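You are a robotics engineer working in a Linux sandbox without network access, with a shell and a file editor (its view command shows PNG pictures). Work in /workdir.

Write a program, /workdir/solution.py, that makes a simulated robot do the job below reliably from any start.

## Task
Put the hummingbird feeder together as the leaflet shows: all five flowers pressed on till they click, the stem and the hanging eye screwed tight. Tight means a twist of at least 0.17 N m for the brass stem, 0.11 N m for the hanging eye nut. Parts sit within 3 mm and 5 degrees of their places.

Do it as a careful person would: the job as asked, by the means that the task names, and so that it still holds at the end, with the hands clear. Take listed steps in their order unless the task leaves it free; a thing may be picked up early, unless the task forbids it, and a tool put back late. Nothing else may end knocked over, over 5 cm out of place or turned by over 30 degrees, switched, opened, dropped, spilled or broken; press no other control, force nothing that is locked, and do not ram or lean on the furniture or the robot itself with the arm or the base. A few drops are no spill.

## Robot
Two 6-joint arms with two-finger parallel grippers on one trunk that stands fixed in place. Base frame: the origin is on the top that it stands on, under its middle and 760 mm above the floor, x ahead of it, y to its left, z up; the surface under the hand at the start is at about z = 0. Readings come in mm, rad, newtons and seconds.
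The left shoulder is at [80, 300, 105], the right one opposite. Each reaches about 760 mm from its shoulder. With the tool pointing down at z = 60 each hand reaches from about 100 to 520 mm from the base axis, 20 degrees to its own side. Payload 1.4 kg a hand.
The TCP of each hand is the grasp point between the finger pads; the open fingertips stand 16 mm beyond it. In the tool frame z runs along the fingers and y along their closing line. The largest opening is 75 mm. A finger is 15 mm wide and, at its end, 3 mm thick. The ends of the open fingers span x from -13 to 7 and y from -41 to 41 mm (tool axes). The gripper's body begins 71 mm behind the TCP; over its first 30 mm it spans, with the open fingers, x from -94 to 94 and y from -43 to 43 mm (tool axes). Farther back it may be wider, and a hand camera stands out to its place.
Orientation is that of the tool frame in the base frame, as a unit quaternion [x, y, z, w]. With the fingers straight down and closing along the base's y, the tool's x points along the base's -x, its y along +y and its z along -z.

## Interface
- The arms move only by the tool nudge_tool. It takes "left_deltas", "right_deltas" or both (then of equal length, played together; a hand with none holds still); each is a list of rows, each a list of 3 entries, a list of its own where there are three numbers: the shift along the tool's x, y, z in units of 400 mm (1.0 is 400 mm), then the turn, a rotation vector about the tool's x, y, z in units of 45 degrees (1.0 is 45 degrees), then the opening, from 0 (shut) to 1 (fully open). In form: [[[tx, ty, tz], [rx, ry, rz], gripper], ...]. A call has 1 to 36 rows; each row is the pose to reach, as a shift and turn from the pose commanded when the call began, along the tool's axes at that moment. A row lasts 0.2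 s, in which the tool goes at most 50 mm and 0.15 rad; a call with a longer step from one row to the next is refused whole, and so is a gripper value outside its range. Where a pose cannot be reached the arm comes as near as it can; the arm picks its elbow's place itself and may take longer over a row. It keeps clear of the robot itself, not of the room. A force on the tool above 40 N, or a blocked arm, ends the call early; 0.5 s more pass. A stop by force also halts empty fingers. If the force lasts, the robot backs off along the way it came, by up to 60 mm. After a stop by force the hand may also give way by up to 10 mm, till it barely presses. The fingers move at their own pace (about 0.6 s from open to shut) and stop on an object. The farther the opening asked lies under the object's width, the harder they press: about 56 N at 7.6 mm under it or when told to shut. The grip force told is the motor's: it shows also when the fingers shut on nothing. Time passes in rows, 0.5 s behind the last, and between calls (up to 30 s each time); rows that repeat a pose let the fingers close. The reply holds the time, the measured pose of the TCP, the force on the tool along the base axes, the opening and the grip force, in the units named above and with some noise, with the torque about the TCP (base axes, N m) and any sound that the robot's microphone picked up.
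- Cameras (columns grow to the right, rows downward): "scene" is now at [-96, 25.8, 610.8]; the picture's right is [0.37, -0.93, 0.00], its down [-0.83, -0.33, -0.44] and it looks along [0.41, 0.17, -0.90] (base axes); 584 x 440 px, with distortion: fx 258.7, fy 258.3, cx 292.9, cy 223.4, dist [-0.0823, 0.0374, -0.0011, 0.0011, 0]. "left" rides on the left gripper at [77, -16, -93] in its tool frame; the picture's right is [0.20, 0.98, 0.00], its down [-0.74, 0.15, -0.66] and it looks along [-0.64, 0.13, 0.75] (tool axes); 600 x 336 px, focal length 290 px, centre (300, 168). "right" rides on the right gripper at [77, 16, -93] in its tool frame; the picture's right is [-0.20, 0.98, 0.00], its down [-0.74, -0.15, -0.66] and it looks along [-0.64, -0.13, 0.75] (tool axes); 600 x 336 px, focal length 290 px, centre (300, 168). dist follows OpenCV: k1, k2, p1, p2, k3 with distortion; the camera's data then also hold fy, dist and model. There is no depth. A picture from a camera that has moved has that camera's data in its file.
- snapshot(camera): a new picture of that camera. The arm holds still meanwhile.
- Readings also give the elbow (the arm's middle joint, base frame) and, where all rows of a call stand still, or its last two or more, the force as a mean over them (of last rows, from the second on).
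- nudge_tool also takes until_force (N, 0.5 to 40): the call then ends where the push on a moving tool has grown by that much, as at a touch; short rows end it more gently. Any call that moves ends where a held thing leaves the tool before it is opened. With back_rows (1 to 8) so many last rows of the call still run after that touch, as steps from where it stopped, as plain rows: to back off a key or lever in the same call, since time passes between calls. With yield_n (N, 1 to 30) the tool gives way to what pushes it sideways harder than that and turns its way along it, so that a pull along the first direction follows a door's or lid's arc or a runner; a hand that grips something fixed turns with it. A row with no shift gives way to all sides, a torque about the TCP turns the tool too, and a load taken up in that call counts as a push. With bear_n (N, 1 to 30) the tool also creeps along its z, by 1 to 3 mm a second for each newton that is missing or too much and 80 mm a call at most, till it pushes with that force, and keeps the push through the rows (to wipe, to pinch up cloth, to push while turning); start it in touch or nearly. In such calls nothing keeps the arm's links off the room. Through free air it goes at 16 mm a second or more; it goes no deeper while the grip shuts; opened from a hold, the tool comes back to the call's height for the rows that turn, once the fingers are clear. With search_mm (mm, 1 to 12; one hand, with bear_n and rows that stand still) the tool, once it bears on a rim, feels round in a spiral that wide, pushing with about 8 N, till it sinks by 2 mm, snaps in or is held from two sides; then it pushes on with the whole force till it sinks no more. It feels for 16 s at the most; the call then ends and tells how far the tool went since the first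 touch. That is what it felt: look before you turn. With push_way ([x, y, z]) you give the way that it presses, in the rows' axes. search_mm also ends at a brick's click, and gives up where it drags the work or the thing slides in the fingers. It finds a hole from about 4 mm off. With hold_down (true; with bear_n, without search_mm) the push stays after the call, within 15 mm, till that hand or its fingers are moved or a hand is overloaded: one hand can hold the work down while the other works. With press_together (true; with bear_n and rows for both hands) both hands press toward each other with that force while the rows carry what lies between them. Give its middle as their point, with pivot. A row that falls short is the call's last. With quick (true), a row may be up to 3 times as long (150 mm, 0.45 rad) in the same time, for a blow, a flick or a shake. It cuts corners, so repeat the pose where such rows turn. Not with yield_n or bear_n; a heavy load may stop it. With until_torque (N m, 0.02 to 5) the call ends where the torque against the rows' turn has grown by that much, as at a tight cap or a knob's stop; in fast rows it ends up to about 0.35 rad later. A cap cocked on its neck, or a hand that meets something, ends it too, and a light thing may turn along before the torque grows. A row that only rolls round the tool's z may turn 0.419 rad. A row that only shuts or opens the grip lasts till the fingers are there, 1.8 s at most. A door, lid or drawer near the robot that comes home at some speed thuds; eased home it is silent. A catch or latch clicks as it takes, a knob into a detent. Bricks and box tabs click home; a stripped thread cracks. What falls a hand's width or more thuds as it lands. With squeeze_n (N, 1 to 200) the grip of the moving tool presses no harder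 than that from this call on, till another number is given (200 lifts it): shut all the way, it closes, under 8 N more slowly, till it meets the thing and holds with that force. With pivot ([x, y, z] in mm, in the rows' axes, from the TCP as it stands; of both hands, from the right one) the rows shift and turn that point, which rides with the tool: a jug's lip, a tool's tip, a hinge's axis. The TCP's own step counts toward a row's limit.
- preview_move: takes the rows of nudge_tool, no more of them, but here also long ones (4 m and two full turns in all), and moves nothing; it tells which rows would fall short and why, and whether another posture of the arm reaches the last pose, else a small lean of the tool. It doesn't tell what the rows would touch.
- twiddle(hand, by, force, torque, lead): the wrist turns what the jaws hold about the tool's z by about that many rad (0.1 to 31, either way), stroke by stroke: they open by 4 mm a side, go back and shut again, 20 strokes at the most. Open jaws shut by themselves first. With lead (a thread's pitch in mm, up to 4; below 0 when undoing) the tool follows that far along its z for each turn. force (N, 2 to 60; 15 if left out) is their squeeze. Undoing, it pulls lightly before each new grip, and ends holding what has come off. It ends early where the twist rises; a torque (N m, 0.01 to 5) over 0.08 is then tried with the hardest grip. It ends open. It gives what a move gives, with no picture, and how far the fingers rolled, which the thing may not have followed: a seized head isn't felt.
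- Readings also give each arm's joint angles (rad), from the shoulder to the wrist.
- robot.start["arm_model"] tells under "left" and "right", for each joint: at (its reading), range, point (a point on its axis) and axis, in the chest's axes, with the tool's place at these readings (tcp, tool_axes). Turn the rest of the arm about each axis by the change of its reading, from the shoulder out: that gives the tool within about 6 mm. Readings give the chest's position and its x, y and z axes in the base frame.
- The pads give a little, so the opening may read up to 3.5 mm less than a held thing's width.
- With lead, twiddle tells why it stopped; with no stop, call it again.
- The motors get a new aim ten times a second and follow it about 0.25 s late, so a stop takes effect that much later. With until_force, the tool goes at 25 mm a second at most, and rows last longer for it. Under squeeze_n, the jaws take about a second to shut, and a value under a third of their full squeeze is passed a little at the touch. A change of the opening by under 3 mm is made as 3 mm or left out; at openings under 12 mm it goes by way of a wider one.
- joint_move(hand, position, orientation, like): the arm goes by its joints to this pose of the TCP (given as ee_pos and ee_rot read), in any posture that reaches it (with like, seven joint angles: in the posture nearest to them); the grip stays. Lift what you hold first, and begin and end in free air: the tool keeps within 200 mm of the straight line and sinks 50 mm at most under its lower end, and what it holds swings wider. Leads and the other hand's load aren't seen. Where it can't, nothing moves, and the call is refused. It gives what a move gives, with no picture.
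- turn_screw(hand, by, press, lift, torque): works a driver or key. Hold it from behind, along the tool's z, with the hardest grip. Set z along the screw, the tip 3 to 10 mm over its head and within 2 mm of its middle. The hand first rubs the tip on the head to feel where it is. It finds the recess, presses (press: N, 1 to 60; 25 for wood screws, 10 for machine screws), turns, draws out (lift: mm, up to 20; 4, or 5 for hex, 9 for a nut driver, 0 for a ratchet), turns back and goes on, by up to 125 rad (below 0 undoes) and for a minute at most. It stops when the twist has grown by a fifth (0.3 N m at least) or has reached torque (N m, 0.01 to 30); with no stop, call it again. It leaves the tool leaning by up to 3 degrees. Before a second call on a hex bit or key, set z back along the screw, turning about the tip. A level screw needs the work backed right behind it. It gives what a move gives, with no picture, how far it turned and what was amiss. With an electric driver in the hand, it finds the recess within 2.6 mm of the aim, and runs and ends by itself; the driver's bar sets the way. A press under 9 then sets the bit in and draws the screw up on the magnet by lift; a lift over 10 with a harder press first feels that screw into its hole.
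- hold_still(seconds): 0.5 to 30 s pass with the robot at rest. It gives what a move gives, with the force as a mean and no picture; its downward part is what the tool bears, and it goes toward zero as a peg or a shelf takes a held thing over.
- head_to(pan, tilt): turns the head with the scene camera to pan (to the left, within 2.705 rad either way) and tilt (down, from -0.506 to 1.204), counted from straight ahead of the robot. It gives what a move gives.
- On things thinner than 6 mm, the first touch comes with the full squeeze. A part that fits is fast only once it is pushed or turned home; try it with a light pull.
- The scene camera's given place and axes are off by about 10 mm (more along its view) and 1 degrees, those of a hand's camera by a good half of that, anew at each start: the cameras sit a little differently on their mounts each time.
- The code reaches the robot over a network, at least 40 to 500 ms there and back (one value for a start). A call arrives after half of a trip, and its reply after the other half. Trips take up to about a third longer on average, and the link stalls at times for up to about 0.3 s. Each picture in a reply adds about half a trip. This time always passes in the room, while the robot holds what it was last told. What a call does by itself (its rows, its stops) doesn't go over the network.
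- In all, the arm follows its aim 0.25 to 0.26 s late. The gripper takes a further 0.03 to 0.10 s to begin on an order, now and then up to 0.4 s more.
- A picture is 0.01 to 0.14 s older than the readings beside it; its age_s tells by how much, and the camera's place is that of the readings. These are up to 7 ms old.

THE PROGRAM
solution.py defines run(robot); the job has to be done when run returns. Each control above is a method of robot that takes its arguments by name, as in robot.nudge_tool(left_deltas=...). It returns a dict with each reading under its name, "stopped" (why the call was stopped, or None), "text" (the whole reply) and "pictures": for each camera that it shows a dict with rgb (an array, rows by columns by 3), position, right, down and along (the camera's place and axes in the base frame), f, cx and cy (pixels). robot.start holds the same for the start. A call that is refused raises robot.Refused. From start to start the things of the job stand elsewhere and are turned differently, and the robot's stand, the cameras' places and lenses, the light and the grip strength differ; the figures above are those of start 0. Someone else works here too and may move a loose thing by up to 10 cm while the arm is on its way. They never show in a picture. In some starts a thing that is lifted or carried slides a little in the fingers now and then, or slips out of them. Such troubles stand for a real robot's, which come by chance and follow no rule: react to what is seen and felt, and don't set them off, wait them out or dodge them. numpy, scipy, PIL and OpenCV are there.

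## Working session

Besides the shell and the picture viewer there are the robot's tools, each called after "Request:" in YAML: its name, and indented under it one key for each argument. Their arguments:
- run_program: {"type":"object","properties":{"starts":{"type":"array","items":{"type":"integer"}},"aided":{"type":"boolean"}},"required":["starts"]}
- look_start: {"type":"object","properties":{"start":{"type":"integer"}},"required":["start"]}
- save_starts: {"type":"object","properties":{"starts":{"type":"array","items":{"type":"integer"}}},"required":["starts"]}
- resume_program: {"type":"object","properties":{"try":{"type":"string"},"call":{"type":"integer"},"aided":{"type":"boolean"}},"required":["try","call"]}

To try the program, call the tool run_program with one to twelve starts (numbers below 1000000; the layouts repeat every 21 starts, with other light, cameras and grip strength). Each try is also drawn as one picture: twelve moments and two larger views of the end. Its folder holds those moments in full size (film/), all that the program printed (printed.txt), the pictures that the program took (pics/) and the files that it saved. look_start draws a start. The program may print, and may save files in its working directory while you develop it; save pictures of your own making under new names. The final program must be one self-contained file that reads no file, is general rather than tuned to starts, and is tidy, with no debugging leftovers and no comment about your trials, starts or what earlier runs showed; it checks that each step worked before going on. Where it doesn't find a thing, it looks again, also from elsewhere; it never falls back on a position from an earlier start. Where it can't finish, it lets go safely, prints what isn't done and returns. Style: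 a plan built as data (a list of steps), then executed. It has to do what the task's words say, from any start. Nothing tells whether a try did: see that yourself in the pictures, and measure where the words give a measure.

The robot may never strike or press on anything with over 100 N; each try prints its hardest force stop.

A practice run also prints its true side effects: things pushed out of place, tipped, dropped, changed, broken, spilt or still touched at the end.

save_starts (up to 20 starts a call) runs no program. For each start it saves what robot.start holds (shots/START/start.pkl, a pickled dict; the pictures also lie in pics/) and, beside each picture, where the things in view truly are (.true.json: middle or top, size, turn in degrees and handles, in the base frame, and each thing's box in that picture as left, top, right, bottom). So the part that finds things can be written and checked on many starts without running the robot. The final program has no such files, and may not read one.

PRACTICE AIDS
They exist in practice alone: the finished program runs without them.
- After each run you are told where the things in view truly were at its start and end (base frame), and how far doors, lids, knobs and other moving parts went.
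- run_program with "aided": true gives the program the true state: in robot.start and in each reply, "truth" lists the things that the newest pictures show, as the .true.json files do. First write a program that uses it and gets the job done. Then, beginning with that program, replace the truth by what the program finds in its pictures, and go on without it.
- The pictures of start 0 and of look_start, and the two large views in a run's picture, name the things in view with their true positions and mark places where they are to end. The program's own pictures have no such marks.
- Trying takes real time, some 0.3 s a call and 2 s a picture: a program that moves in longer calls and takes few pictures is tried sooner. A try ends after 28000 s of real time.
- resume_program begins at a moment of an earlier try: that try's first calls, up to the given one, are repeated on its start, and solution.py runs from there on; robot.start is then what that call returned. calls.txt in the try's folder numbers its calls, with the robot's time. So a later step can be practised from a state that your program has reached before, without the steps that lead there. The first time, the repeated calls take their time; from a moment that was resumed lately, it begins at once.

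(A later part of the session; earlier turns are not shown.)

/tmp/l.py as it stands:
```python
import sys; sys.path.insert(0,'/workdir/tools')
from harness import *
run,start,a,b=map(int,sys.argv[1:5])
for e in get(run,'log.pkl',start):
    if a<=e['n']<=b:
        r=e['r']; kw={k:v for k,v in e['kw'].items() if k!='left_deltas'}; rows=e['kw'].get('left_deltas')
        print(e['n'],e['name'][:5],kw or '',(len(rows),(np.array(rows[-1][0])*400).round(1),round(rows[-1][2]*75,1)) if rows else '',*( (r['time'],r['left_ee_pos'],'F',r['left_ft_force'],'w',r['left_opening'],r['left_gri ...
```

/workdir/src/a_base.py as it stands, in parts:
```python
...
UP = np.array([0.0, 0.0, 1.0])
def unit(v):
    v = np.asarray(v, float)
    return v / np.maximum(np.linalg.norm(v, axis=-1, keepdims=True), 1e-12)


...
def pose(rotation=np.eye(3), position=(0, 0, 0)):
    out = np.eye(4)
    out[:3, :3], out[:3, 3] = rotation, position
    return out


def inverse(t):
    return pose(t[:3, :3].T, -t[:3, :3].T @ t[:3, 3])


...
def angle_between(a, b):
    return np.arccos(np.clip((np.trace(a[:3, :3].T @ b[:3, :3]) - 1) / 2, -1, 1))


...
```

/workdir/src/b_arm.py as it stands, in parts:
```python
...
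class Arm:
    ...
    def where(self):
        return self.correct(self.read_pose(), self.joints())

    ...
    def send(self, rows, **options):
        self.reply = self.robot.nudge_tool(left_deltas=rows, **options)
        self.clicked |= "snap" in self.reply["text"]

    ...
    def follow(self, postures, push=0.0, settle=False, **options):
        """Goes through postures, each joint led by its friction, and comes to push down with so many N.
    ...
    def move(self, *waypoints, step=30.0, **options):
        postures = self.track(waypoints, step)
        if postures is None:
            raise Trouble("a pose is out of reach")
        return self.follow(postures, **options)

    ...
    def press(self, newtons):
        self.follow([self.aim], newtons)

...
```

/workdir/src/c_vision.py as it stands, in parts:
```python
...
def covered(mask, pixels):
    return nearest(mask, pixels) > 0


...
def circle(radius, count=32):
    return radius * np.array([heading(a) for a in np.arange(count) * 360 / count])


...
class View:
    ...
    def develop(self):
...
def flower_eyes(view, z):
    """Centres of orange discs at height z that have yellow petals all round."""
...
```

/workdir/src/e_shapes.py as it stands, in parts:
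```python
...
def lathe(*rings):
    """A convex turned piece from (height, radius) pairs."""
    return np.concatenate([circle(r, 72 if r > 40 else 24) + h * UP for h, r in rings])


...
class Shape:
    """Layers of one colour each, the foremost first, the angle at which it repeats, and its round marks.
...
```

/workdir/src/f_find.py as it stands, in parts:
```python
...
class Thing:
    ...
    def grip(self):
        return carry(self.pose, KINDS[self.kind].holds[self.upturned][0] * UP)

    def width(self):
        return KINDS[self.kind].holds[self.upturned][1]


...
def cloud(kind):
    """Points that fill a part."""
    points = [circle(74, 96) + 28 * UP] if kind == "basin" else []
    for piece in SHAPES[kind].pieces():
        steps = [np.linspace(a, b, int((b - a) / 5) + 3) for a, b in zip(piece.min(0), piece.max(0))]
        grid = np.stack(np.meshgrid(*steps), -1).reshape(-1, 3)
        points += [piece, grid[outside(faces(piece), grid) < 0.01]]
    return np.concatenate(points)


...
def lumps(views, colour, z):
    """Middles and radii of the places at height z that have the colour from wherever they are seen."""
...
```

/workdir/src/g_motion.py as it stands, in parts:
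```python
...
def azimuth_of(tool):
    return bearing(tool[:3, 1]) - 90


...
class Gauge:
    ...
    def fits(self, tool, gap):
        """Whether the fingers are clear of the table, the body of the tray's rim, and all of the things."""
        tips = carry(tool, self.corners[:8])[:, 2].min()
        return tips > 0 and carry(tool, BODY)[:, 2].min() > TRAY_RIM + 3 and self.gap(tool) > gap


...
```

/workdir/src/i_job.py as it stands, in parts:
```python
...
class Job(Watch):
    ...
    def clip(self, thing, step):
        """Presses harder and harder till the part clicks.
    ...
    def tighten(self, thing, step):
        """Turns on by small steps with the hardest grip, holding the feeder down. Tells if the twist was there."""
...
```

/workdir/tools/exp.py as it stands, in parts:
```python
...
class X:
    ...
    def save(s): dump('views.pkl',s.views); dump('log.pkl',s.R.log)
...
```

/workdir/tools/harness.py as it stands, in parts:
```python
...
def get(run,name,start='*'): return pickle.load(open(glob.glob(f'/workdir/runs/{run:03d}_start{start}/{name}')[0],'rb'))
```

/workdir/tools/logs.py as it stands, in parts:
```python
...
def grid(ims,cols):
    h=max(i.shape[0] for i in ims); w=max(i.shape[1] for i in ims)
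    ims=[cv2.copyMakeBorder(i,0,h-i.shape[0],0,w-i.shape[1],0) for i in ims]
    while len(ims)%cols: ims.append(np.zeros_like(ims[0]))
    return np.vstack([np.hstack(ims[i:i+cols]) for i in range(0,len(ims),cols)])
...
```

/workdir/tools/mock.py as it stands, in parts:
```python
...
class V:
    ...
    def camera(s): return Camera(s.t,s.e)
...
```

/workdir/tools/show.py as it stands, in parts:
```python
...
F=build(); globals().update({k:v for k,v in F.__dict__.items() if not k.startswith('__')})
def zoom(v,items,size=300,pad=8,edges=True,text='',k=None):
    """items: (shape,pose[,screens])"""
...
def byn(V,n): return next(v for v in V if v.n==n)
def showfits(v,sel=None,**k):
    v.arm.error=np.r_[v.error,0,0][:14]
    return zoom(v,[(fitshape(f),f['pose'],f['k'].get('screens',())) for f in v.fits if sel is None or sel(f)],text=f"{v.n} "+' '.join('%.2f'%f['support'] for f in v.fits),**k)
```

View /workdir/view/a.png

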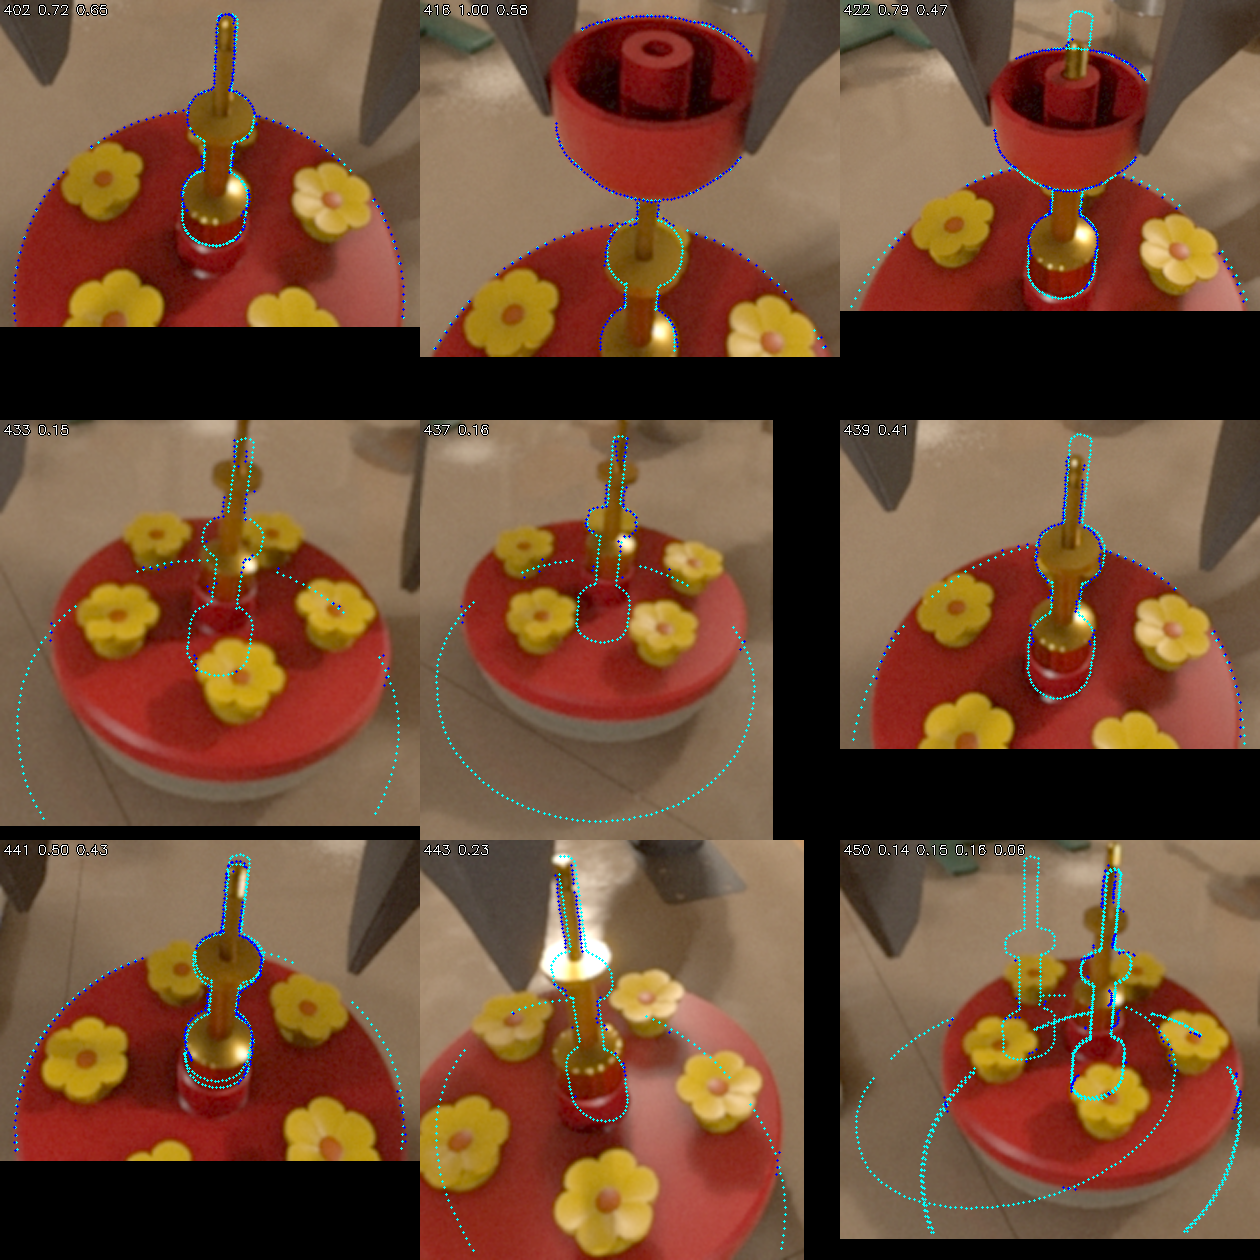

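```bash
cd /workdir; python3 /tmp/l.py 33 2 324 343 | cut -c1-150;  python3 /tmp/l.py 33 2 379 400 | cut -c1-150; ls runs/033_start2; head -5 runs/033_start2/calls.txt
cat > /tmp/d1.py <<'EOF'
import sys; sys.path.insert(0,'/workdir/tools')
from show import *
V=get(33,'views.pkl',2)
for n in (402,416,422,439,441,443):
    v=byn(V,n); v.arm.error=v.error; v.develop()
    for f in v.fits:
        if f['name']=='feeder': print(n,'start',f['t'][:3,3],'end',f['pose'][:3,3],f['support'],len(flower_eyes(v,54.5)))
EOF
python3 /tmp/d1.py
```

```text
324 snaps {'camera': 'left'}  taken
325 nudge  (2, array([1.5, 1.7, 4. ]), 0.0) 756.1 [184.9, -23.0, 134.8] F [3.0, -4.3, 8.0] w 20.6 54.0 stops so far: 1, the hardest at 57 N
326 nudge  (23, array([-4.8, -1.5,  1.5]), 0.0) 761.6 [191.2, -21.1, 133.7] F [-0.1, 5.2, 0.1] w 20.6 54.0 stops so far: 1, the hardest at 57 N
327 nudge  (3, array([ -1.4,   3. , -10.7]), 0.0) 763.1 [191.2, -21.1, 134.2] F [-0.2, 3.4, -3.1] w 20.6 53.9 stops so far: 1, the hardest at 57 N
328 nudge  (3, array([0, 0, 0]), 35.0) 764.8 [191.2, -21.2, 134.3] F [0.4, 1.6, -1.9] w 34.6 0.1 stops so far: 1, the hardest at 57 N
329 nudge  (30, array([-0.9,  1.4,  5.4]), 35.0) 771.7 [187.3, -24.9, 131.2] F [-1.8, 3.9, -3.3] w 34.6 0.1 stops so far: 1, the hardest at 57 N
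330 nudge {'squeeze_n': 200} (3, array([0, 0, 0]), 0.0) 773.4 [187.5, -25.2, 131.0] F [-1.6, 3.6, -0.4] w 20.3 53.8 stops so far: 1, the hardest at 57
331 nudge  (3, array([-0.3,  3.5, 10.9]), 0.0) 775.1 [187.6, -25.2, 130.4] F [-3.2, 6.1, 0.9] w 20.3 54.0 stops so far: 1, the hardest at 57 N
332 nudge  (30, array([-2.3,  1.8,  0.5]), 0.0) 782.0 [191.0, -21.3, 129.5] F [-0.9, 3.6, 2.6] w 20.3 54.0 stops so far: 1, the hardest at 57 N
333 nudge  (3, array([ -1.5,   3.2, -10.6]), 0.0) 783.5 [191.5, -21.5, 130.1] F [0.7, 3.5, 0.6] w 20.3 54.5 stops so far: 1, the hardest at 57 N
334 nudge  (3, array([0, 0, 0]), 35.0) 785.1 [191.5, -21.6, 130.1] F [0.3, 1.7, -1.5] w 35.3 0.0 stops so far: 1, the hardest at 57 N
335 nudge  (30, array([-2.6,  3.1,  0.4]), 35.0) 792.1 [187.5, -25.9, 130.3] F [0.0, 0.4, -0.6] w 35.3 0.2 stops so far: 1, the hardest at 57 N
336 nudge {'squeeze_n': 200} (3, array([0, 0, 0]), 0.0) 793.7 [187.2, -25.7, 130.3] F [-2.2, 3.7, 0.5] w 20.6 54.3 stops so far: 1, the hardest at 57 
337 nudge  (5, array([-0.6,  7.3, 21.7]), 0.0) 795.8 [187.4, -25.3, 129.4] F [-2.2, 4.8, 6.6] w 20.6 54.4 stops so far: 1, the hardest at 57 N
338 nudge  (30, array([-0.9,  1.9,  0.1]), 0.0) 802.6 [191.0, -20.7, 128.7] F [-0.7, 3.4, 6.2] w 20.6 54.4 stops so far: 1, the hardest at 57 N
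339 nudge  (5, array([ -3.1,   6. , -21.2]), 0.0) 804.5 [191.4, -21.1, 129.8] F [0.3, 1.8, 0.4] w 20.6 53.5 stops so far: 1, the hardest at 57 N
340 nudge  (3, array([0, 0, 0]), 35.0) 806.1 [191.3, -21.2, 129.8] F [-0.4, 3.5, -1.5] w 34.6 0.0 stops so far: 1, the hardest at 57 N
341 nudge  (30, array([-2.6,  3.1,  0.4]), 35.0) 813.0 [187.4, -26.3, 130.8] F [-2.2, 2.2, -1.8] w 34.6 0.0 stops so far: 1, the hardest at 57 N
342 nudge {'squeeze_n': 200} (3, array([0, 0, 0]), 0.0) 814.7 [186.9, -26.1, 131.0] F [-1.6, 4.9, -0.4] w 21.0 53.8 stops so far: 1, the hardest at 57
343 nudge  (5, array([-0.6,  7.3, 21.7]), 0.0) 816.6 [187.4, -25.7, 129.8] F [-3.7, 4.2, 5.8] w 21.0 53.9 stops so far: 1, the hardest at 57 N
379 nudge {'squeeze_n': 200} (3, array([0, 0, 0]), 0.0) 947.4 [187.0, -25.9, 130.6] F [-1.6, 3.5, 0.2] w 20.6 53.5 stops so far: 1, the hardest at 57 
380 nudge  (5, array([-0.6,  7.3, 21.7]), 0.0) 949.3 [187.2, -25.8, 129.7] F [-2.2, 3.9, 5.8] w 20.6 54.2 stops so far: 1, the hardest at 57 N
381 nudge {'until_torque': 0.12} (36, array([ 1.5,  4.4, -0.2]), 0.0) 961.4 [189.6, -20.2, 128.5] F [-2.2, 7.1, 5.4] w 20.6 54.4 stops so far: 1, the 
382 nudge {'until_torque': 0.12} (7, array([ 2.2,  2.6, -0.8]), 0.0) 964.5 [191.0, -21.4, 128.4] F [-0.4, 3.4, 7.3] w 20.6 54.0 stops so far: 1, the h
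383 nudge  (5, array([ -3.1,   6. , -21.2]), 0.0) 966.3 [191.6, -21.2, 129.3] F [-0.4, 4.6, 0.6] w 20.6 53.4 stops so far: 1, the hardest at 57 N
384 nudge  (3, array([0, 0, 0]), 35.0) 968.8 [192.3, -21.3, 129.3] F [-0.1, -0.2, -0.1] w 34.6 0.1 stops so far: 1, the hardest at 57 N
385 nudge  (30, array([-2.7,  3.1,  0.4]), 35.0) 975.8 [186.5, -26.2, 131.4] F [-2.3, 6.7, -3.6] w 34.6 0.0 stops so far: 1, the hardest at 57 N
386 nudge {'squeeze_n': 200} (3, array([0, 0, 0]), 0.0) 977.4 [187.0, -26.2, 131.2] F [-1.6, 3.9, -0.3] w 20.6 53.6 stops so far: 1, the hardest at 57
387 nudge  (5, array([-0.6,  7.3, 21.7]), 0.0) 979.3 [187.3, -26.0, 130.1] F [-3.1, 2.6, 7.5] w 20.6 54.7 stops so far: 1, the hardest at 57 N
388 nudge {'until_torque': 0.12} (36, array([ 1.5,  4.4, -0.2]), 0.0) 992.7 [190.2, -20.3, 130.2] F [0.4, -0.8, 1.1] w 20.6 54.3 stops so far: 1, the 
389 nudge  (2, array([ 0., -0.,  0.]), 0.0) 994.0 [190.0, -20.3, 130.2] F [0.5, -1.5, 0.6] w 20.6 54.3 stops so far: 1, the hardest at 57 N
390 nudge  (3, array([0, 0, 0]), 35.0) 995.7 [190.0, -20.3, 130.2] F [1.9, -1.2, 1.4] w 34.6 0.1 stops so far: 1, the hardest at 57 N
391 nudge  (26, array([-4.9,  1. ,  3.6]), 35.0) 1001.7 [185.5, -24.4, 126.9] F [-1.2, 3.6, -1.8] w 34.6 0.1 stops so far: 1, the hardest at 57 N
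392 nudge {'squeeze_n': 200} (3, array([0, 0, 0]), 0.0) 1003.4 [186.1, -25.1, 127.4] F [-2.1, 4.3, 0.3] w 20.6 54.0 stops so far: 1, the hardest at 57
393 nudge {'squeeze_n': 200} (3, array([0, 0, 0]), 0.0) 1004.9 [186.1, -25.2, 127.4] F [-1.5, 4.2, 0.0] w 20.6 54.1 stops so far: 1, the hardest at 57
394 nudge  (6, array([-1.1, 10.6, 30.1]), 0.0) 1006.9 [185.9, -25.2, 126.0] F [0.5, -1.8, 14.7] w 20.6 54.1 stops so far: 1, the hardest at 57 N
395 nudge  (2, array([-2.5,  1. ,  1. ]), 0.0) 1008.2 [185.9, -25.2, 125.9] F [0.8, -4.6, 15.4] w 20.6 53.9 stops so far: 1, the hardest at 57 N
396 nudge  (2, array([-0.5,  0.7, -0.7]), 0.0) 1009.5 [186.2, -24.9, 125.9] F [0.1, -2.3, 16.1] w 20.6 54.3 stops so far: 1, the hardest at 57 N
397 nudge  (2, array([ 2.6, -1.9, -0.2]), 0.0) 1010.8 [185.6, -24.2, 125.6] F [-1.1, 3.6, 11.0] w 20.6 54.3 stops so far: 1, the hardest at 57 N
398 nudge  (6, array([ -0.8,  -7.9, -30.9]), 0.0) 1012.8 [186.1, -24.8, 127.2] F [-0.1, 2.5, -0.6] w 20.6 53.8 stops so far: 1, the hardest at 57 N
399 nudge  (3, array([0, 0, 0]), 34.6) 1014.5 [185.7, -24.7, 127.3] F [-0.1, 0.5, 0.4] w 34.6 0.1 stops so far: 1, the hardest at 57 N
400 nudge  (4, array([ -4.9,   0.3, -21.5]), 34.6) 1016.2 [185.4, -22.7, 147.7] F [-2.2, 3.9, -2.8] w 34.6 0.1 stops so far: 1, the hardest at 57 N
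calls.txt
dev.txt
film
film.png
job1.ck
job2.ck
job3.ck
job5.ck
job6.ck
job7.ck
job8.ck
log.pkl
pics
printed.txt
solution.py
views.pkl
1 1.2 s nudge_tool
2 2.7 s nudge_tool
3 4.4 s nudge_tool
4 11.4 s nudge_tool
5 11.7 s snapshot
402 start [185.08 -20.54   1.11] end [185.43 -20.67   0.58] 0.7186147186147186 1
416 start [187.75 -22.31   1.78] end [187.51 -19.23   2.71] 0.5785714285714286 1
422 start [186.3 -20.    2.7] end [181.94 -12.6   11.87] 0.46794871794871795 1
439 start [185.74 -17.65   4.15] end [176.1    0.38  23.71] 0.4127659574468085 1
441 start [182.94 -20.45   4.15] end [190.86 -21.67   4.56] 0.5 3
443 start [186.56 -10.69   4.32] end [187.32   0.05  12.2 ] 0.2330508474576271 3
```

```bash
cd /workdir; cat > /tmp/d1.py <<'EOF'
import sys; sys.path.insert(0,'/workdir/tools')
from show import *
V=get(33,'views.pkl',2); ims=[]
_s=F.solve
def so(res,x,scale,rounds=10):
    x2,r=_s(res,x,scale,rounds); print('   ',x2,len(r),np.median(np.abs(r)).round(2)); return x2,r
F.solve=so
for n in (422,439):
    v=byn(V,n); v.arm.error=v.error; v.develop()
    for f in v.fits:
        if f['name']=='feeder':
            r=F.fit(v,f['shape'],f['t'],*f['a'],**f['k']); print(n,f['a'],r.pose[:3,3])
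            ims.append(zoom(v,[(f['shape'],f['t'],f['k']['screens'])],size=600))
    ims.append(np.dstack([v.mask['red'],v.mask['yellow'],0*v.mask['red']]).astype(np.uint8)[::-1,::-1]*255)
save('a.png',grid(ims,2))
EOF
python3 /tmp/d1.py
```

```text
    [-1.56  1.26  2.2   0.16 -0.45 -1.21] 109 2.02
    [-3.78  4.57  8.26  0.66  0.07  1.47] 100 0.6
    [-4.1   4.47  8.97  0.97  0.04  2.87] 104 0.43
    [-4.11  4.27  9.14  1.15  0.07  2.91] 110 0.38
422 ([3, 3, 3, 0.15, 0.15, 5], array([  0.,   0., 156.])) [181.94 -12.6   11.87]
    [-4.46  7.42  8.   -0.08 -0.94 -1.7 ] 143 1.01
    [-8.58 14.47 15.81 -0.02 -0.69  1.68] 136 0.62
    [-9.92 16.88 18.24 -0.   -0.73  2.16] 137 0.62
    [-10.69  18.06  19.56  -0.01  -0.61   2.89] 148 0.64
439 ([3, 3, 3, 0.15, 0.15, 5], array([-0.45,  0.22, 97.36])) [176.1    0.38  23.71]
```

View /workdir/view/a.png

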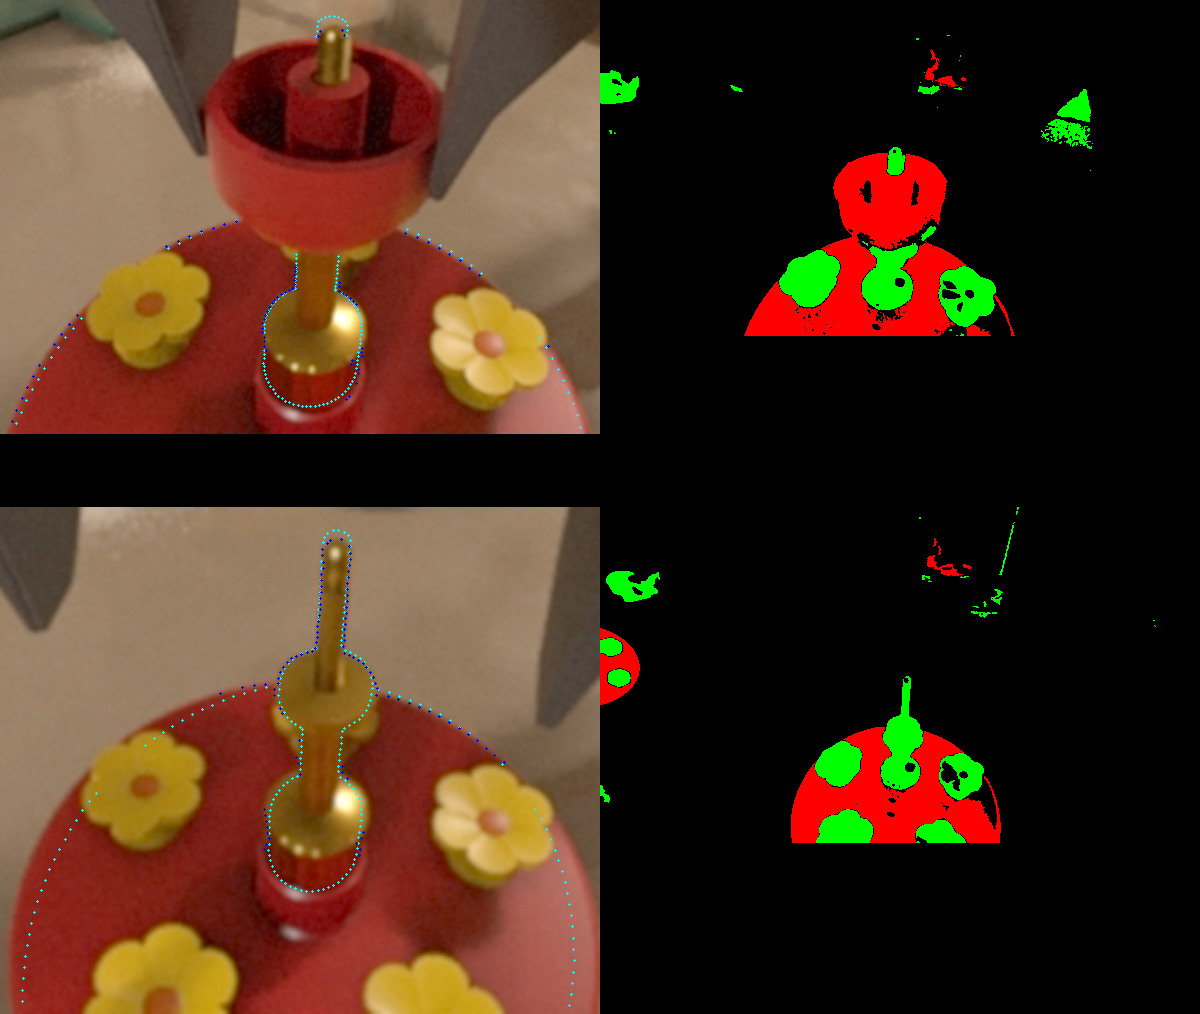

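```bash
cd /workdir; cat > /tmp/d1.py <<'EOF'
import sys; sys.path.insert(0,'/workdir/tools')
from show import *
V=get(33,'views.pkl',2); ims=[]
print([(v.n,'%.0e'%(abs(np.linalg.det(f['t'][:3,:3])-1))) for v in V for f in v.fits if f['name']=='feeder'][10:36])
save('a.png',grid([showfits(byn(V,n),lambda f:f['name']=='basin',size=600) for n in (35,48,58)],3))
EOF
python3 /tmp/d1.py
```

```text
[(215, '4e-12'), (217, '1e-11'), (224, '3e-11'), (232, '1e-10'), (241, '3e-10'), (243, '9e-10'), (250, '3e-09'), (258, '8e-09'), (267, '2e-08'), (269, '7e-08'), (276, '2e-07'), (285, '6e-07'), (309, '2e-06'), (315, '6e-06'), (317, '2e-05'), (324, '5e-05'), (402, '2e-04'), (404, '5e-04'), (406, '1e-03'), (416, '4e-03'), (422, '1e-02'), (431, '1e-02'), (433, '1e-02'), (435, '1e-02'), (437, '1e-02'), (439, '4e-02')]
```

View /workdir/view/a.png

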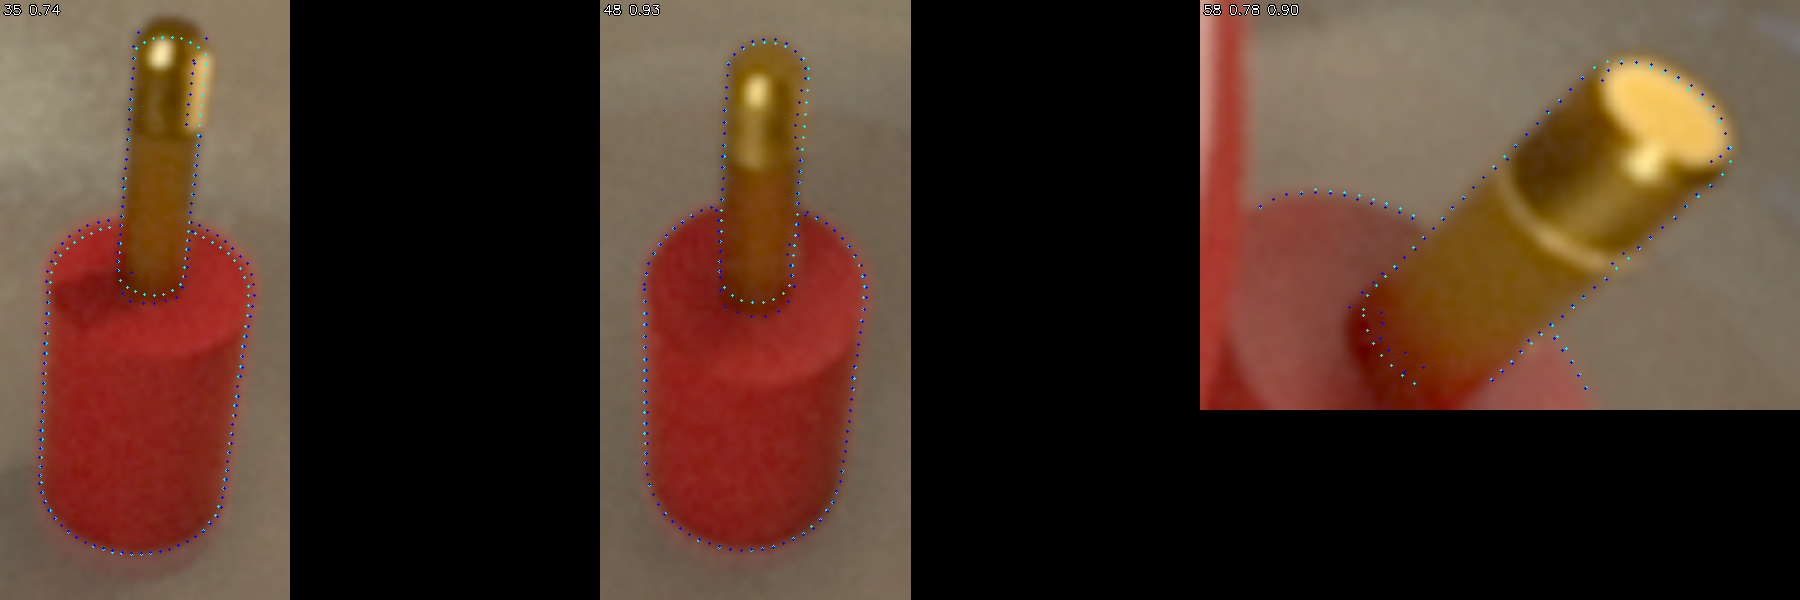

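```bash
cd /workdir; python3 - <<'EOF'
import re
def sub(f,a,b):
    s=open('src/'+f).read(); assert s.count(a)==1,(f,a,s.count(a)); open('src/'+f,'w').write(s.replace(a,b))
sub('a_base.py','''    return pose(t[:3, :3].T, -t[:3, :3].T @ t[:3, 3])
''','''    return np.linalg.inv(t)
''')
sub('f_find.py','''[circle(74, 96) + 28 * UP] if kind''','''[circle(74, 96) + 28 * UP, np.zeros((1, 3))] if kind''')
EOF
cat > /tmp/d1.py <<'EOF'
import sys; sys.path.insert(0,'/workdir/tools')
from show import *
for run,start in ((33,2),(30,2),(30,7),(29,7),(31,7),(32,7)):
    try: V=get(run,'views.pkl',start)
    except Exception as e: print(run,start,e); continue
    fz=[f['pose'][2,3] for v in V for f in getattr(v,'fits',[]) if f['name']=='feeder']
    print(run,start,'feeder z',np.round(fz[:8],1))
    for v in V:
        for f in getattr(v,'fits',[]):
            if f['name']=='basin' and not f['k'].get('screens'):
                v.arm.error=np.r_[v.error,0,0][:14]; v.develop(); out=[]
                for z in (-4,0,3):
                    t=f['pose'].copy(); ray=unit(t[:3,3]+30*UP-v.camera().position); t[:3,3]+=ray*(z-t[2,3])/ray[2]
                    r=fit(v,SHAPES['basin'],t,[3,3,2,0,0,0]); out.append('%s %.2f'%(r.pose[:3,3].round(1),r.support))
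                print('  ',v.n,v.tag[-30:],out)
EOF
python3 /tmp/d1.py
```

```text
33 2 feeder z [0.4 1.4 0.9 0.3 0.5 1.4 2.3 1. ]
   35 stand_basin>fetch>pick>look_at ['[ 336.4 -114.9   -0.7] 0.89', '[ 336.3 -114.8   -0.6] 0.90', '[ 336.3 -114.8   -0.6] 0.90']
   48 inspect>look_at_feeder>look_at ['[187.7 -14.2  -1.8] 0.93', '[187.6 -14.   -1.6] 0.93', '[187.6 -14.1  -1.6] 0.93']
30 2 feeder z []
   35 do>fetch>pick>look_at ['[ 335.7 -116.1    1.8] 0.86', '[ 335.7 -116.1    1.7] 0.86', '[ 335.6 -115.9    2. ] 0.86']
   48 do>inspect>look_at ['[186.7 -15.9   1.6] 0.78', '[186.7 -15.9   1.6] 0.77', '[186.6 -15.7   1.8] 0.79']
   48 do>inspect>look_at ['[186.7 -15.9   1.6] 0.78', '[186.7 -15.9   1.6] 0.77', '[186.6 -15.7   1.8] 0.79']
   161 survey ['[179.4  -7.1  -0.5] 0.80', '[179.5  -7.1  -0.1] 0.78', '[179.7  -7.    0.1] 0.77']
   317 survey ['[178.9 -11.8  -4.1] 0.93', '[180.1  -9.9  -2.1] 0.94', '[179.8 -10.5  -2.7] 0.94']
   356 survey ['[177.6  -7.8  -2.2] 0.84', '[178.   -7.7  -1.5] 0.84', '[177.9  -7.7  -1.6] 0.84']
   511 survey ['[175.1  -3.2  -3.4] 0.94', '[176.5  -0.5  -0.6] 0.94', '[176.8  -0.1  -0.1] 0.95']
30 7 feeder z [3.1 3.6 3.  3.9 4.  3.7 3.3 2.6]
   35 do>fetch>pick>look_at ['[347.8 -81.7   2.8] 0.89', '[347.8 -81.7   2.8] 0.89', '[347.7 -81.7   2.9] 0.88']
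   48 do>inspect>look_at ['[185.  -18.2   1.9] 0.90', '[185.  -18.2   1.8] 0.90', '[185.  -18.1   2. ] 0.90']
   48 do>inspect>look_at ['[185.  -18.2   1.9] 0.90', '[185.  -18.2   1.8] 0.90', '[185.  -18.1   2. ] 0.90']
29 7 feeder z [ 2.8  3.5  2.6 -1.5  3.2  2.6  2.6  1.8]
   35 do>fetch>pick>look_at ['[348.  -81.6   0.7] 0.88', '[348.1 -81.6   0.7] 0.88', '[348.  -81.5   0.9] 0.88']
   48 do>inspect>look_at ['[186.8 -19.6   1. ] 0.91', '[186.8 -19.6   1. ] 0.90', '[186.7 -19.5   1.1] 0.91']
   48 do>inspect>look_at ['[186.8 -19.6   1. ] 0.91', '[186.8 -19.6   1. ] 0.90', '[186.7 -19.5   1.1] 0.91']
31 7 list index out of range
32 7 list index out of range
```

```bash
cd /workdir; cat > /tmp/d1.py <<'EOF'
import sys; sys.path.insert(0,'/workdir/tools')
from show import *
cases=[]
for run,start,z in ((33,2,0.4),(30,7,3.1),(29,7,2.8)):
    V=get(run,'views.pkl',start); v=byn(V,48); v.arm.error=np.r_[v.error,0,0][:14]; v.develop(); cases.append((v,v.fits[0]['pose'],z))
for sb,r,pb,pt,top in ((38.6,11.85,4.5,36.5,69),(37,11.85,4.5,36.5,69),(37,11.7,4.5,36.5,69),(37,11.7,5,36.5,69),(37,11.6,5,36.5,69),(37,11.7,5,37,69),(37,11.6,5.5,37,69),(37,11.5,5,37,69)):
    S=Shape([("yellow", [lathe((sb, 3.9), (top-.5, 3.9), (top, 3.4))]),("red", [lathe((pb, r), (pt, r))])])
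    print(sb,r,pb,pt,top,[ '%s %.2f'%((f.pose[:3,3]-z*UP).round(1),f.support) for v,t,z in cases for f in [fit(v,S,t,[3,3,2,0,0,0])]])
EOF
python3 /tmp/d1.py; grep -n "sight_feeder\|feeder" runs/030_start7/dev.txt | head -8 | cut -c1-200;  grep -n "feeder" runs/029_start7/dev.txt | head -8 | cut -c1-200
```

```text
38.6 11.85 4.5 36.5 69 ['[187.6 -14.1  -2.1] 0.93', '[185.  -18.2  -1.3] 0.90', '[186.8 -19.6  -1.8] 0.90']
37 11.85 4.5 36.5 69 ['[187.6 -14.1  -2.2] 0.96', '[185.  -18.2  -1.3] 0.93', '[186.8 -19.5  -1.8] 0.94']
37 11.7 4.5 36.5 69 ['[187.3 -13.5  -1.3] 0.98', '[184.7 -17.7  -0.5] 0.93', '[186.5 -19.1  -1.2] 0.96']
37 11.7 5 36.5 69 ['[187.  -13.1  -0.8] 0.96', '[184.4 -17.2  -0. ] 0.93', '[186.2 -18.6  -0.6] 0.94']
37 11.6 5 36.5 69 ['[186.8 -12.7  -0.3] 0.96', '[184.3 -16.8   0.5] 0.93', '[186.  -18.2  -0.1] 0.94']
37 11.7 5 37 69 ['[187.2 -13.3  -1.4] 0.96', '[184.6 -17.4  -0.5] 0.94', '[186.3 -18.7  -1.1] 0.97']
37 11.6 5.5 37 69 ['[186.6 -12.5  -0.2] 0.96', '[184.1 -16.6   0.4] 0.93', '[185.9 -17.9  -0.1] 0.94']
37 11.5 5 37 69 ['[186.6 -12.5  -0.1] 0.96', '[184.3 -16.8   0.3] 0.94', '[186.  -18.1  -0.2] 0.94']
4:[48]   fit sight_feeder basin s0.74 [186.  -19.5   0. ] lean 0.0 yaw -20 marks  | basin[184, -21, 35]t0y-111
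11:[58]   fit sight_feeder basin s0.75 [184.1 -20.8   0. ] lean 0.0 yaw -20 marks  | basin[184, -21, 35]t0y-111
18:[69]   fit sight_feeder basin s0.00 [184.1 -20.8   0. ] lean 0.0 yaw -20 marks  | basin[184, -21, 35]t0y-111
22:[73]   fit sight_feeder basin s0.73 [184.4 -20.3   0. ] lean 0.0 yaw -20 marks  | basin[184, -21, 35]t0y-111
29:[82]   fit sight_feeder basin s0.00 [184.4 -20.3   0. ] lean 0.0 yaw -20 marks  | basin[184, -21, 35]t0y-111
33:[86]   fit sight_feeder basin s0.72 [184.5 -20.5   0. ] lean 0.0 yaw -20 marks  | basin[184, -21, 35]t0y-111
40:[97]   fit sight_feeder basin s0.00 [184.5 -20.5   0. ] lean 0.0 yaw -20 marks  | basin[184, -21, 35]t0y-111
44:[101]   fit sight_feeder basin s0.82 [184.9 -20.4   0. ] lean 0.0 yaw -20 marks  | basin[184, -21, 35]t0y-111
4:[48]   fit sight_feeder basin s0.76 [187.5 -20.3   0. ] lean 0.0 yaw -20 marks  | basin[186, -22, 35]t0y-114
11:[58]   fit sight_feeder basin s0.71 [187.1 -20.2   0. ] lean 0.0 yaw -20 marks  | basin[186, -22, 35]t0y-114
18:[69]   fit sight_feeder basin s0.00 [187.1 -20.2   0. ] lean 0.0 yaw -20 marks  | basin[185, -21, 35]t0y-114
20:[74]   fit sight_feeder feeder s0.79 [185.2 -18.    2.8] lean 0.9 yaw -66 marks d2d1d3d0 | basin[185, -21, 35]t0y-114
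27:[83]   fit sight_feeder feeder s0.87 [185.6 -17.6   3.5] lean 0.7 yaw -65 marks d1d0 | basin[185, -21, 35]t0y-114
30:[85]   fit sight_feeder feeder s0.67 [187.1 -17.4   2.6] lean 0.8 yaw -66 marks d1d4 | basin[185, -21, 35]t0y-114
35:[91]   fit sight_feeder feeder s0.51 [189.7 -17.9  -1.5] lean 0.9 yaw -65 marks d1 | basin[185, -21, 35]t0y-114
39:[100]   fit sight_feeder feeder s0.71 [186.8 -18.    3.2] lean 1.3 yaw -66 marks d1d4e0 | basin[185, -21, 35]t0y-114
```

```bash
cd /workdir; cat > tools/ed.py <<'EOF'
def sub(f,a,b):
    import glob
    f=glob.glob('/workdir/src/'+f+'*')[0]
    s=open(f).read(); assert s.count(a)==1,(f,a,s.count(a)); open(f,'w').write(s.replace(a,b))
EOF
python3 - <<'EOF'
import sys; sys.path.insert(0,'tools')
from ed import sub
sub('e_','lathe((38.6, 3.9), (68.5','lathe((37, 3.9), (68.5')
sub('e_','lathe((4.5, 11.85), (36.5, 11.85))','lathe((5, 11.63), (36.5, 11.63))')
sub('f_','''def lumps(views, colour, z):
    """Middles and radii of the places at height z that have the colour from wherever they are seen."""''','''def lumps(views, colours, z):
    """Middles and radii of the places at height z that have one of the colours from wherever they are seen."""''')
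sub('f_','''covered(view.solid[colour], pixels))
        misses''','''covered(sum(view.solid[colour] for colour in colours), pixels))
        misses''')
sub('f_','lumps(views, colour, floor + 11)','lumps(views, [colour], floor + 11)')
sub('h_','lumps(views, "red", last[2])','lumps(views, ["red", "yellow"], last[2])')
sub('h_','radius > 25','radius > 45')
# quick rows and release ramp
sub('b_','''        poses = [self.command]
        for goal in map(self.forward, postures):
            last = poses[-1]
            count = int(max(np.linalg.norm(goal[:3, 3] - last[:3, 3]) / 45, angle_between(last, goal) / 0.14)) + 1
''','''        poses, longest = [self.command], 90 if options.get("quick") else 45
        for goal in map(self.forward, postures):
            last = poses[-1]
            count = int(distance(last, goal, 320) / longest) + 1
''')
sub('b_','''            far = np.linalg.norm(goal[:3, 3] - here[:3, 3])
            count = int(max(far / step, angle_between(here, goal) / min(0.135, step / 120))) + 1
''','''            count = int(distance(here, goal, 222) / step) + 1
''')
sub('a_','''def angle_between(a, b):
    return np.arccos(np.clip((np.trace(a[:3, :3].T @ b[:3, :3]) - 1) / 2, -1, 1))
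''','''def distance(a, b, lever):
    """How far two poses are apart, a turn counting as the way that the end of a lever goes."""
    angle = np.arccos(np.clip((np.trace(a[:3, :3].T @ b[:3, :3]) - 1) / 2, -1, 1))
    return max(np.linalg.norm(b[:3, 3] - a[:3, 3]), lever * angle)
''')
sub('b_','''    def follow(self, postures, push=0.0, settle=False, **options):
        """Goes through postures, each joint led by its friction, and comes to push down with so many N.

        Settling shakes the friction off at the end.
        """
        rows = []
        for q in postures + postures[-1:] * (2 + int(abs(push - self.push) / 3) - len(postures)):
            self.lead = np.clip(self.lead + (q - self.aim) / 1e-3, -1, 1)
            self.aim, self.push = q, self.push + np.clip(push - self.push, -3, 3)
''','''    def follow(self, postures, push=0.0, release=False, settle=False, **options):
        """Goes through postures, each joint led by its friction, and comes to push down with so many N.

        Releasing lets the push die away over the last rows. Settling shakes the friction off at the end.
        """
        postures, rows = postures + postures[-1:] * (2 + int(abs(push - self.push) / 3) - len(postures)), []
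        for i, q in enumerate(postures, 1):
            wanted = min(push, 3 * (len(postures) - i)) if release else push
            self.lead = np.clip(self.lead + (q - self.aim) / 1e-3, -1, 1)
            self.aim, self.push = q, self.push + np.clip(wanted - self.push, -3, 3)
''')
sub('b_','''        self.follow([self.aim], newtons)
''','''        if newtons != self.push:
            self.follow([self.aim], newtons)
''')
sub('b_','self.send([row] * 3, **options)','self.send([row] * 2, **options)')
sub('i_','''            pace = {"step": 10.5, "until_torque": limit} if thing.work > 0.7 * needed else {}
            self.arm.press(5 if thing.work < 300 else 10)
            stopped = self.arm.move(*arc(tool, last, axis), push=self.arm.push, **pace)
''','''            pace = {"step": 20, "until_torque": limit} if thing.work > 0.8 * needed else {}
            stopped = self.arm.move(*arc(tool, last, axis), push=5 if thing.work < 300 else 9, release=True, **pace)
''')
sub('i_','''        self.arm.press(0)
        self.arm.grip(thing.width() + SLACK)
        self.arm.move(*arc(tool, azimuth_of(self.arm.where()), thing.grip())[::-1], tool)
''','''        self.arm.grip(thing.width() + SLACK)
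        self.arm.move(*arc(tool, azimuth_of(self.arm.where()), thing.grip())[::-1], tool, step=60, quick=True)
''')
sub('i_','''            if stiff and self.tighten(thing, step):
                return
''','''            if stiff and self.tighten(thing, step):
                return
''')
EOF
grep -n "angle_between\|distance" src/*.py | grep -v distance_transform
```

```text
src/a_base.py:58:def distance(a, b, lever):
src/b_arm.py:149:            count = int(distance(last, goal, 320) / longest) + 1
src/b_arm.py:170:            count = int(distance(here, goal, 222) / step) + 1
src/g_motion.py:119:    def look_at(self, point, azimuth, tilt, distance, berth=MARGIN):
src/g_motion.py:127:            tool = pose(r, point - camera.position - (distance + farther) * unit(camera.rays(CLEAR_PIXEL)))
```

```bash
cd /workdir; sed -i 's/def distance(a, b, lever)/def separation(a, b, lever)/; s/int(distance(last/int(separation(last/; s/int(distance(here/int(separation(here/' src/*.py; cat > solution.py <<'EOF'
import sys; sys.path.insert(0,'/workdir/tools')
import devrun
def run(robot): devrun.run(robot,stop=2)
EOF
python3 tools/mock.py "((290,None),)"
```

```text
== 290 None
basin rows 75 calls 14 cpu 1.3
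cover rows 335 calls 55 cpu 12.1
   sweep [ 100. -100.] tilt 12
stem rows 374 calls 61 cpu 16.0
cup rows 341 calls 57 cpu 14.9
   sweep [ 55. -55.] tilt 12
nut rows 368 calls 59 cpu 15.8
extent [  70.66 -185.9    -4.91] [435.14 513.76 130.  ]
```

Request:
run_program:
  starts: [9]
  aided: true

```text
start 9: the program ran to its end; ended at 316 s after 127 calls; force stops 0; side effects: none; picture: runs/034_start9/film.png
truly, at the start (base frame, mm): feeder basin middle [263.0, -142.0, 35.0], turned 5.0 degrees; feeder cover middle [284.0, 421.0, 15.0], turned -89.0 degrees; ant moat cup middle [350.0, 237.0, 18.0], turned -90.0 degrees; yellow flower port middle [218.0, 262.0, 13.0], turned 0.0 degrees; yellow flower port middle [218.0, 201.0, 13.0], turned 0.0 degrees; yellow flower port middle [278.0, 262.0, 13.0], turned 0.0 degrees; yellow flower port middle [278.0, 201.0, 13.0], turned 0.0 degrees; brass stem middle [337.0, 170.0, 15.0], turned -20.0 degrees; hanging eye nut middle [280.0, 140.0, 24.0], turned 0.0 degrees; cream jug middle [450.0, -420.0, 73.0], turned -160.0 degrees; cup of rice middle [290.0, -330.0, 26.0], turned 0.0 degrees; hummingbird feeder leaflet middle [552.0, 211.0, 133.0], turned -82.0 degrees; tray of feeder parts middle [290.0, 202.0, 8.0], turned -90.0 degrees; juice glass middle [542.0, -120.0, 54.0], turned -90.0 degrees; walnut middle [284.0, -480.0, 23.0], turned 90.0 degrees; walnut middle [248.0, -459.0, 23.0], turned -150.0 degrees
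truly, at the end (base frame, mm): feeder basin middle [182.0, -20.0, 35.0], turned -1.0 degrees; feeder cover middle [182.0, -20.0, 43.0], turned -159.0 degrees; ant moat cup middle [350.0, 237.0, 18.0], turned -90.0 degrees; yellow flower port middle [218.0, 262.0, 13.0], turned 0.0 degrees; yellow flower port middle [218.0, 201.0, 13.0], turned 0.0 degrees; yellow flower port middle [218.0, 140.0, 13.0], turned 0.0 degrees; yellow flower port middle [278.0, 262.0, 13.0], turned 0.0 degrees; yellow flower port middle [278.0, 201.0, 13.0], turned 0.0 degrees; brass stem middle [337.0, 170.0, 15.0], turned -20.0 degrees; hanging eye nut middle [280.0, 140.0, 24.0], turned 0.0 degrees; cream jug middle [450.0, -420.0, 73.0], turned -160.0 degrees; cup of rice middle [290.0, -330.0, 26.0], turned 0.0 degrees; walnut middle [284.0, -480.0, 23.0], turned 90.0 degrees; juice glass middle [542.0, -120.0, 54.0], turned -90.0 degrees; walnut middle [248.0, -459.0, 23.0], turned -150.0 degrees; tray of feeder parts middle [290.0, 202.0, 8.0], turned -90.0 degrees
34 do>stand_basin>fetch>pick
Trouble: the basin is not where it was
real 442 s
```

Request:
run_program:
  starts: [15]
  aided: true

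```text
start 15: the program ran to its end; ended at 1216 s after 508 calls; force stops 0; side effects: none; picture: runs/035_start15/film.png
truly, at the start (base frame, mm): feeder basin middle [293.0, -133.0, 35.0], turned 12.0 degrees; feeder cover middle [316.0, 440.0, 15.0], turned 171.0 degrees; ant moat cup middle [400.0, 237.0, 18.0], turned -90.0 degrees; yellow flower port middle [268.0, 262.0, 13.0], turned 0.0 degrees; yellow flower port middle [397.0, 118.0, 13.0], turned 121.0 degrees; yellow flower port middle [268.0, 140.0, 13.0], turned 0.0 degrees; yellow flower port middle [328.0, 262.0, 13.0], turned 0.0 degrees; yellow flower port middle [316.0, 183.0, 13.0], turned 173.0 degrees; brass stem middle [407.0, 189.0, 16.0], turned 20.0 degrees; hanging eye nut middle [330.0, 140.0, 24.0], turned 0.0 degrees; cup of rice middle [340.0, -330.0, 26.0], turned 0.0 degrees; tray of feeder parts middle [340.0, 202.0, 8.0], turned -90.0 degrees; cream jug middle [500.0, -420.0, 73.0], turned -160.0 degrees; walnut middle [334.0, -480.0, 23.0], turned 90.0 degrees; nut bowl middle [310.0, -480.0, 21.0], turned 0.0 degrees; hummingbird feeder leaflet middle [618.0, 204.0, 133.0], turned -84.0 degrees
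truly, at the end (base frame, mm): feeder basin middle [183.0, -19.0, 35.0], turned 68.0 degrees; feeder cover middle [316.0, 439.0, 15.0], turned -133.0 degrees; ant moat cup middle [400.0, 237.0, 18.0], turned -90.0 degrees; yellow flower port middle [268.0, 262.0, 13.0], turned 0.0 degrees; yellow flower port middle [397.0, 118.0, 13.0], turned 121.0 degrees; yellow flower port middle [268.0, 140.0, 13.0], turned 0.0 degrees; yellow flower port middle [328.0, 262.0, 13.0], turned 0.0 degrees; yellow flower port middle [316.0, 183.0, 13.0], turned 173.0 degrees; brass stem middle [407.0, 189.0, 16.0], turned 20.0 degrees; hanging eye nut middle [330.0, 140.0, 24.0], turned 0.0 degrees; cup of rice middle [340.0, -330.0, 26.0], turned 0.0 degrees; cream jug middle [500.0, -420.0, 73.0], turned -160.0 degrees; walnut middle [334.0, -480.0, 23.0], turned 90.0 degrees; tray of feeder parts middle [340.0, 202.0, 8.0], turned -90.0 degrees; nut bowl middle [310.0, -480.0, 21.0], turned 0.0 degrees; juice glass middle [592.0, -120.0, 54.0], turned -90.0 degrees
truly, parts that move: wire bail turns from 0 (shut) to 115 (open) degrees: 0 at the start, 0 to 0 on the way, 0 at the end
215 do>set_on
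Trouble: the cover does not go on
252 do>stand_basin>fetch>pick
Trouble: the basin is not where it was
288 do>stand_basin>fetch>pick
Trouble: the fingers do not get down beside the basin
500 do>set_on
Trouble: the cover does not go on
Not done: lay the cover on the basin; press flower 1 on till it clicks; press flower 2 on till it clicks; press flower 3 on till it clicks; press flower 4 on till it clicks; press flower 5 on till it clicks; screw the brass stem tight; slide the ant moat cup onto the stem; screw the hanging eye tight
real 2099 s
```

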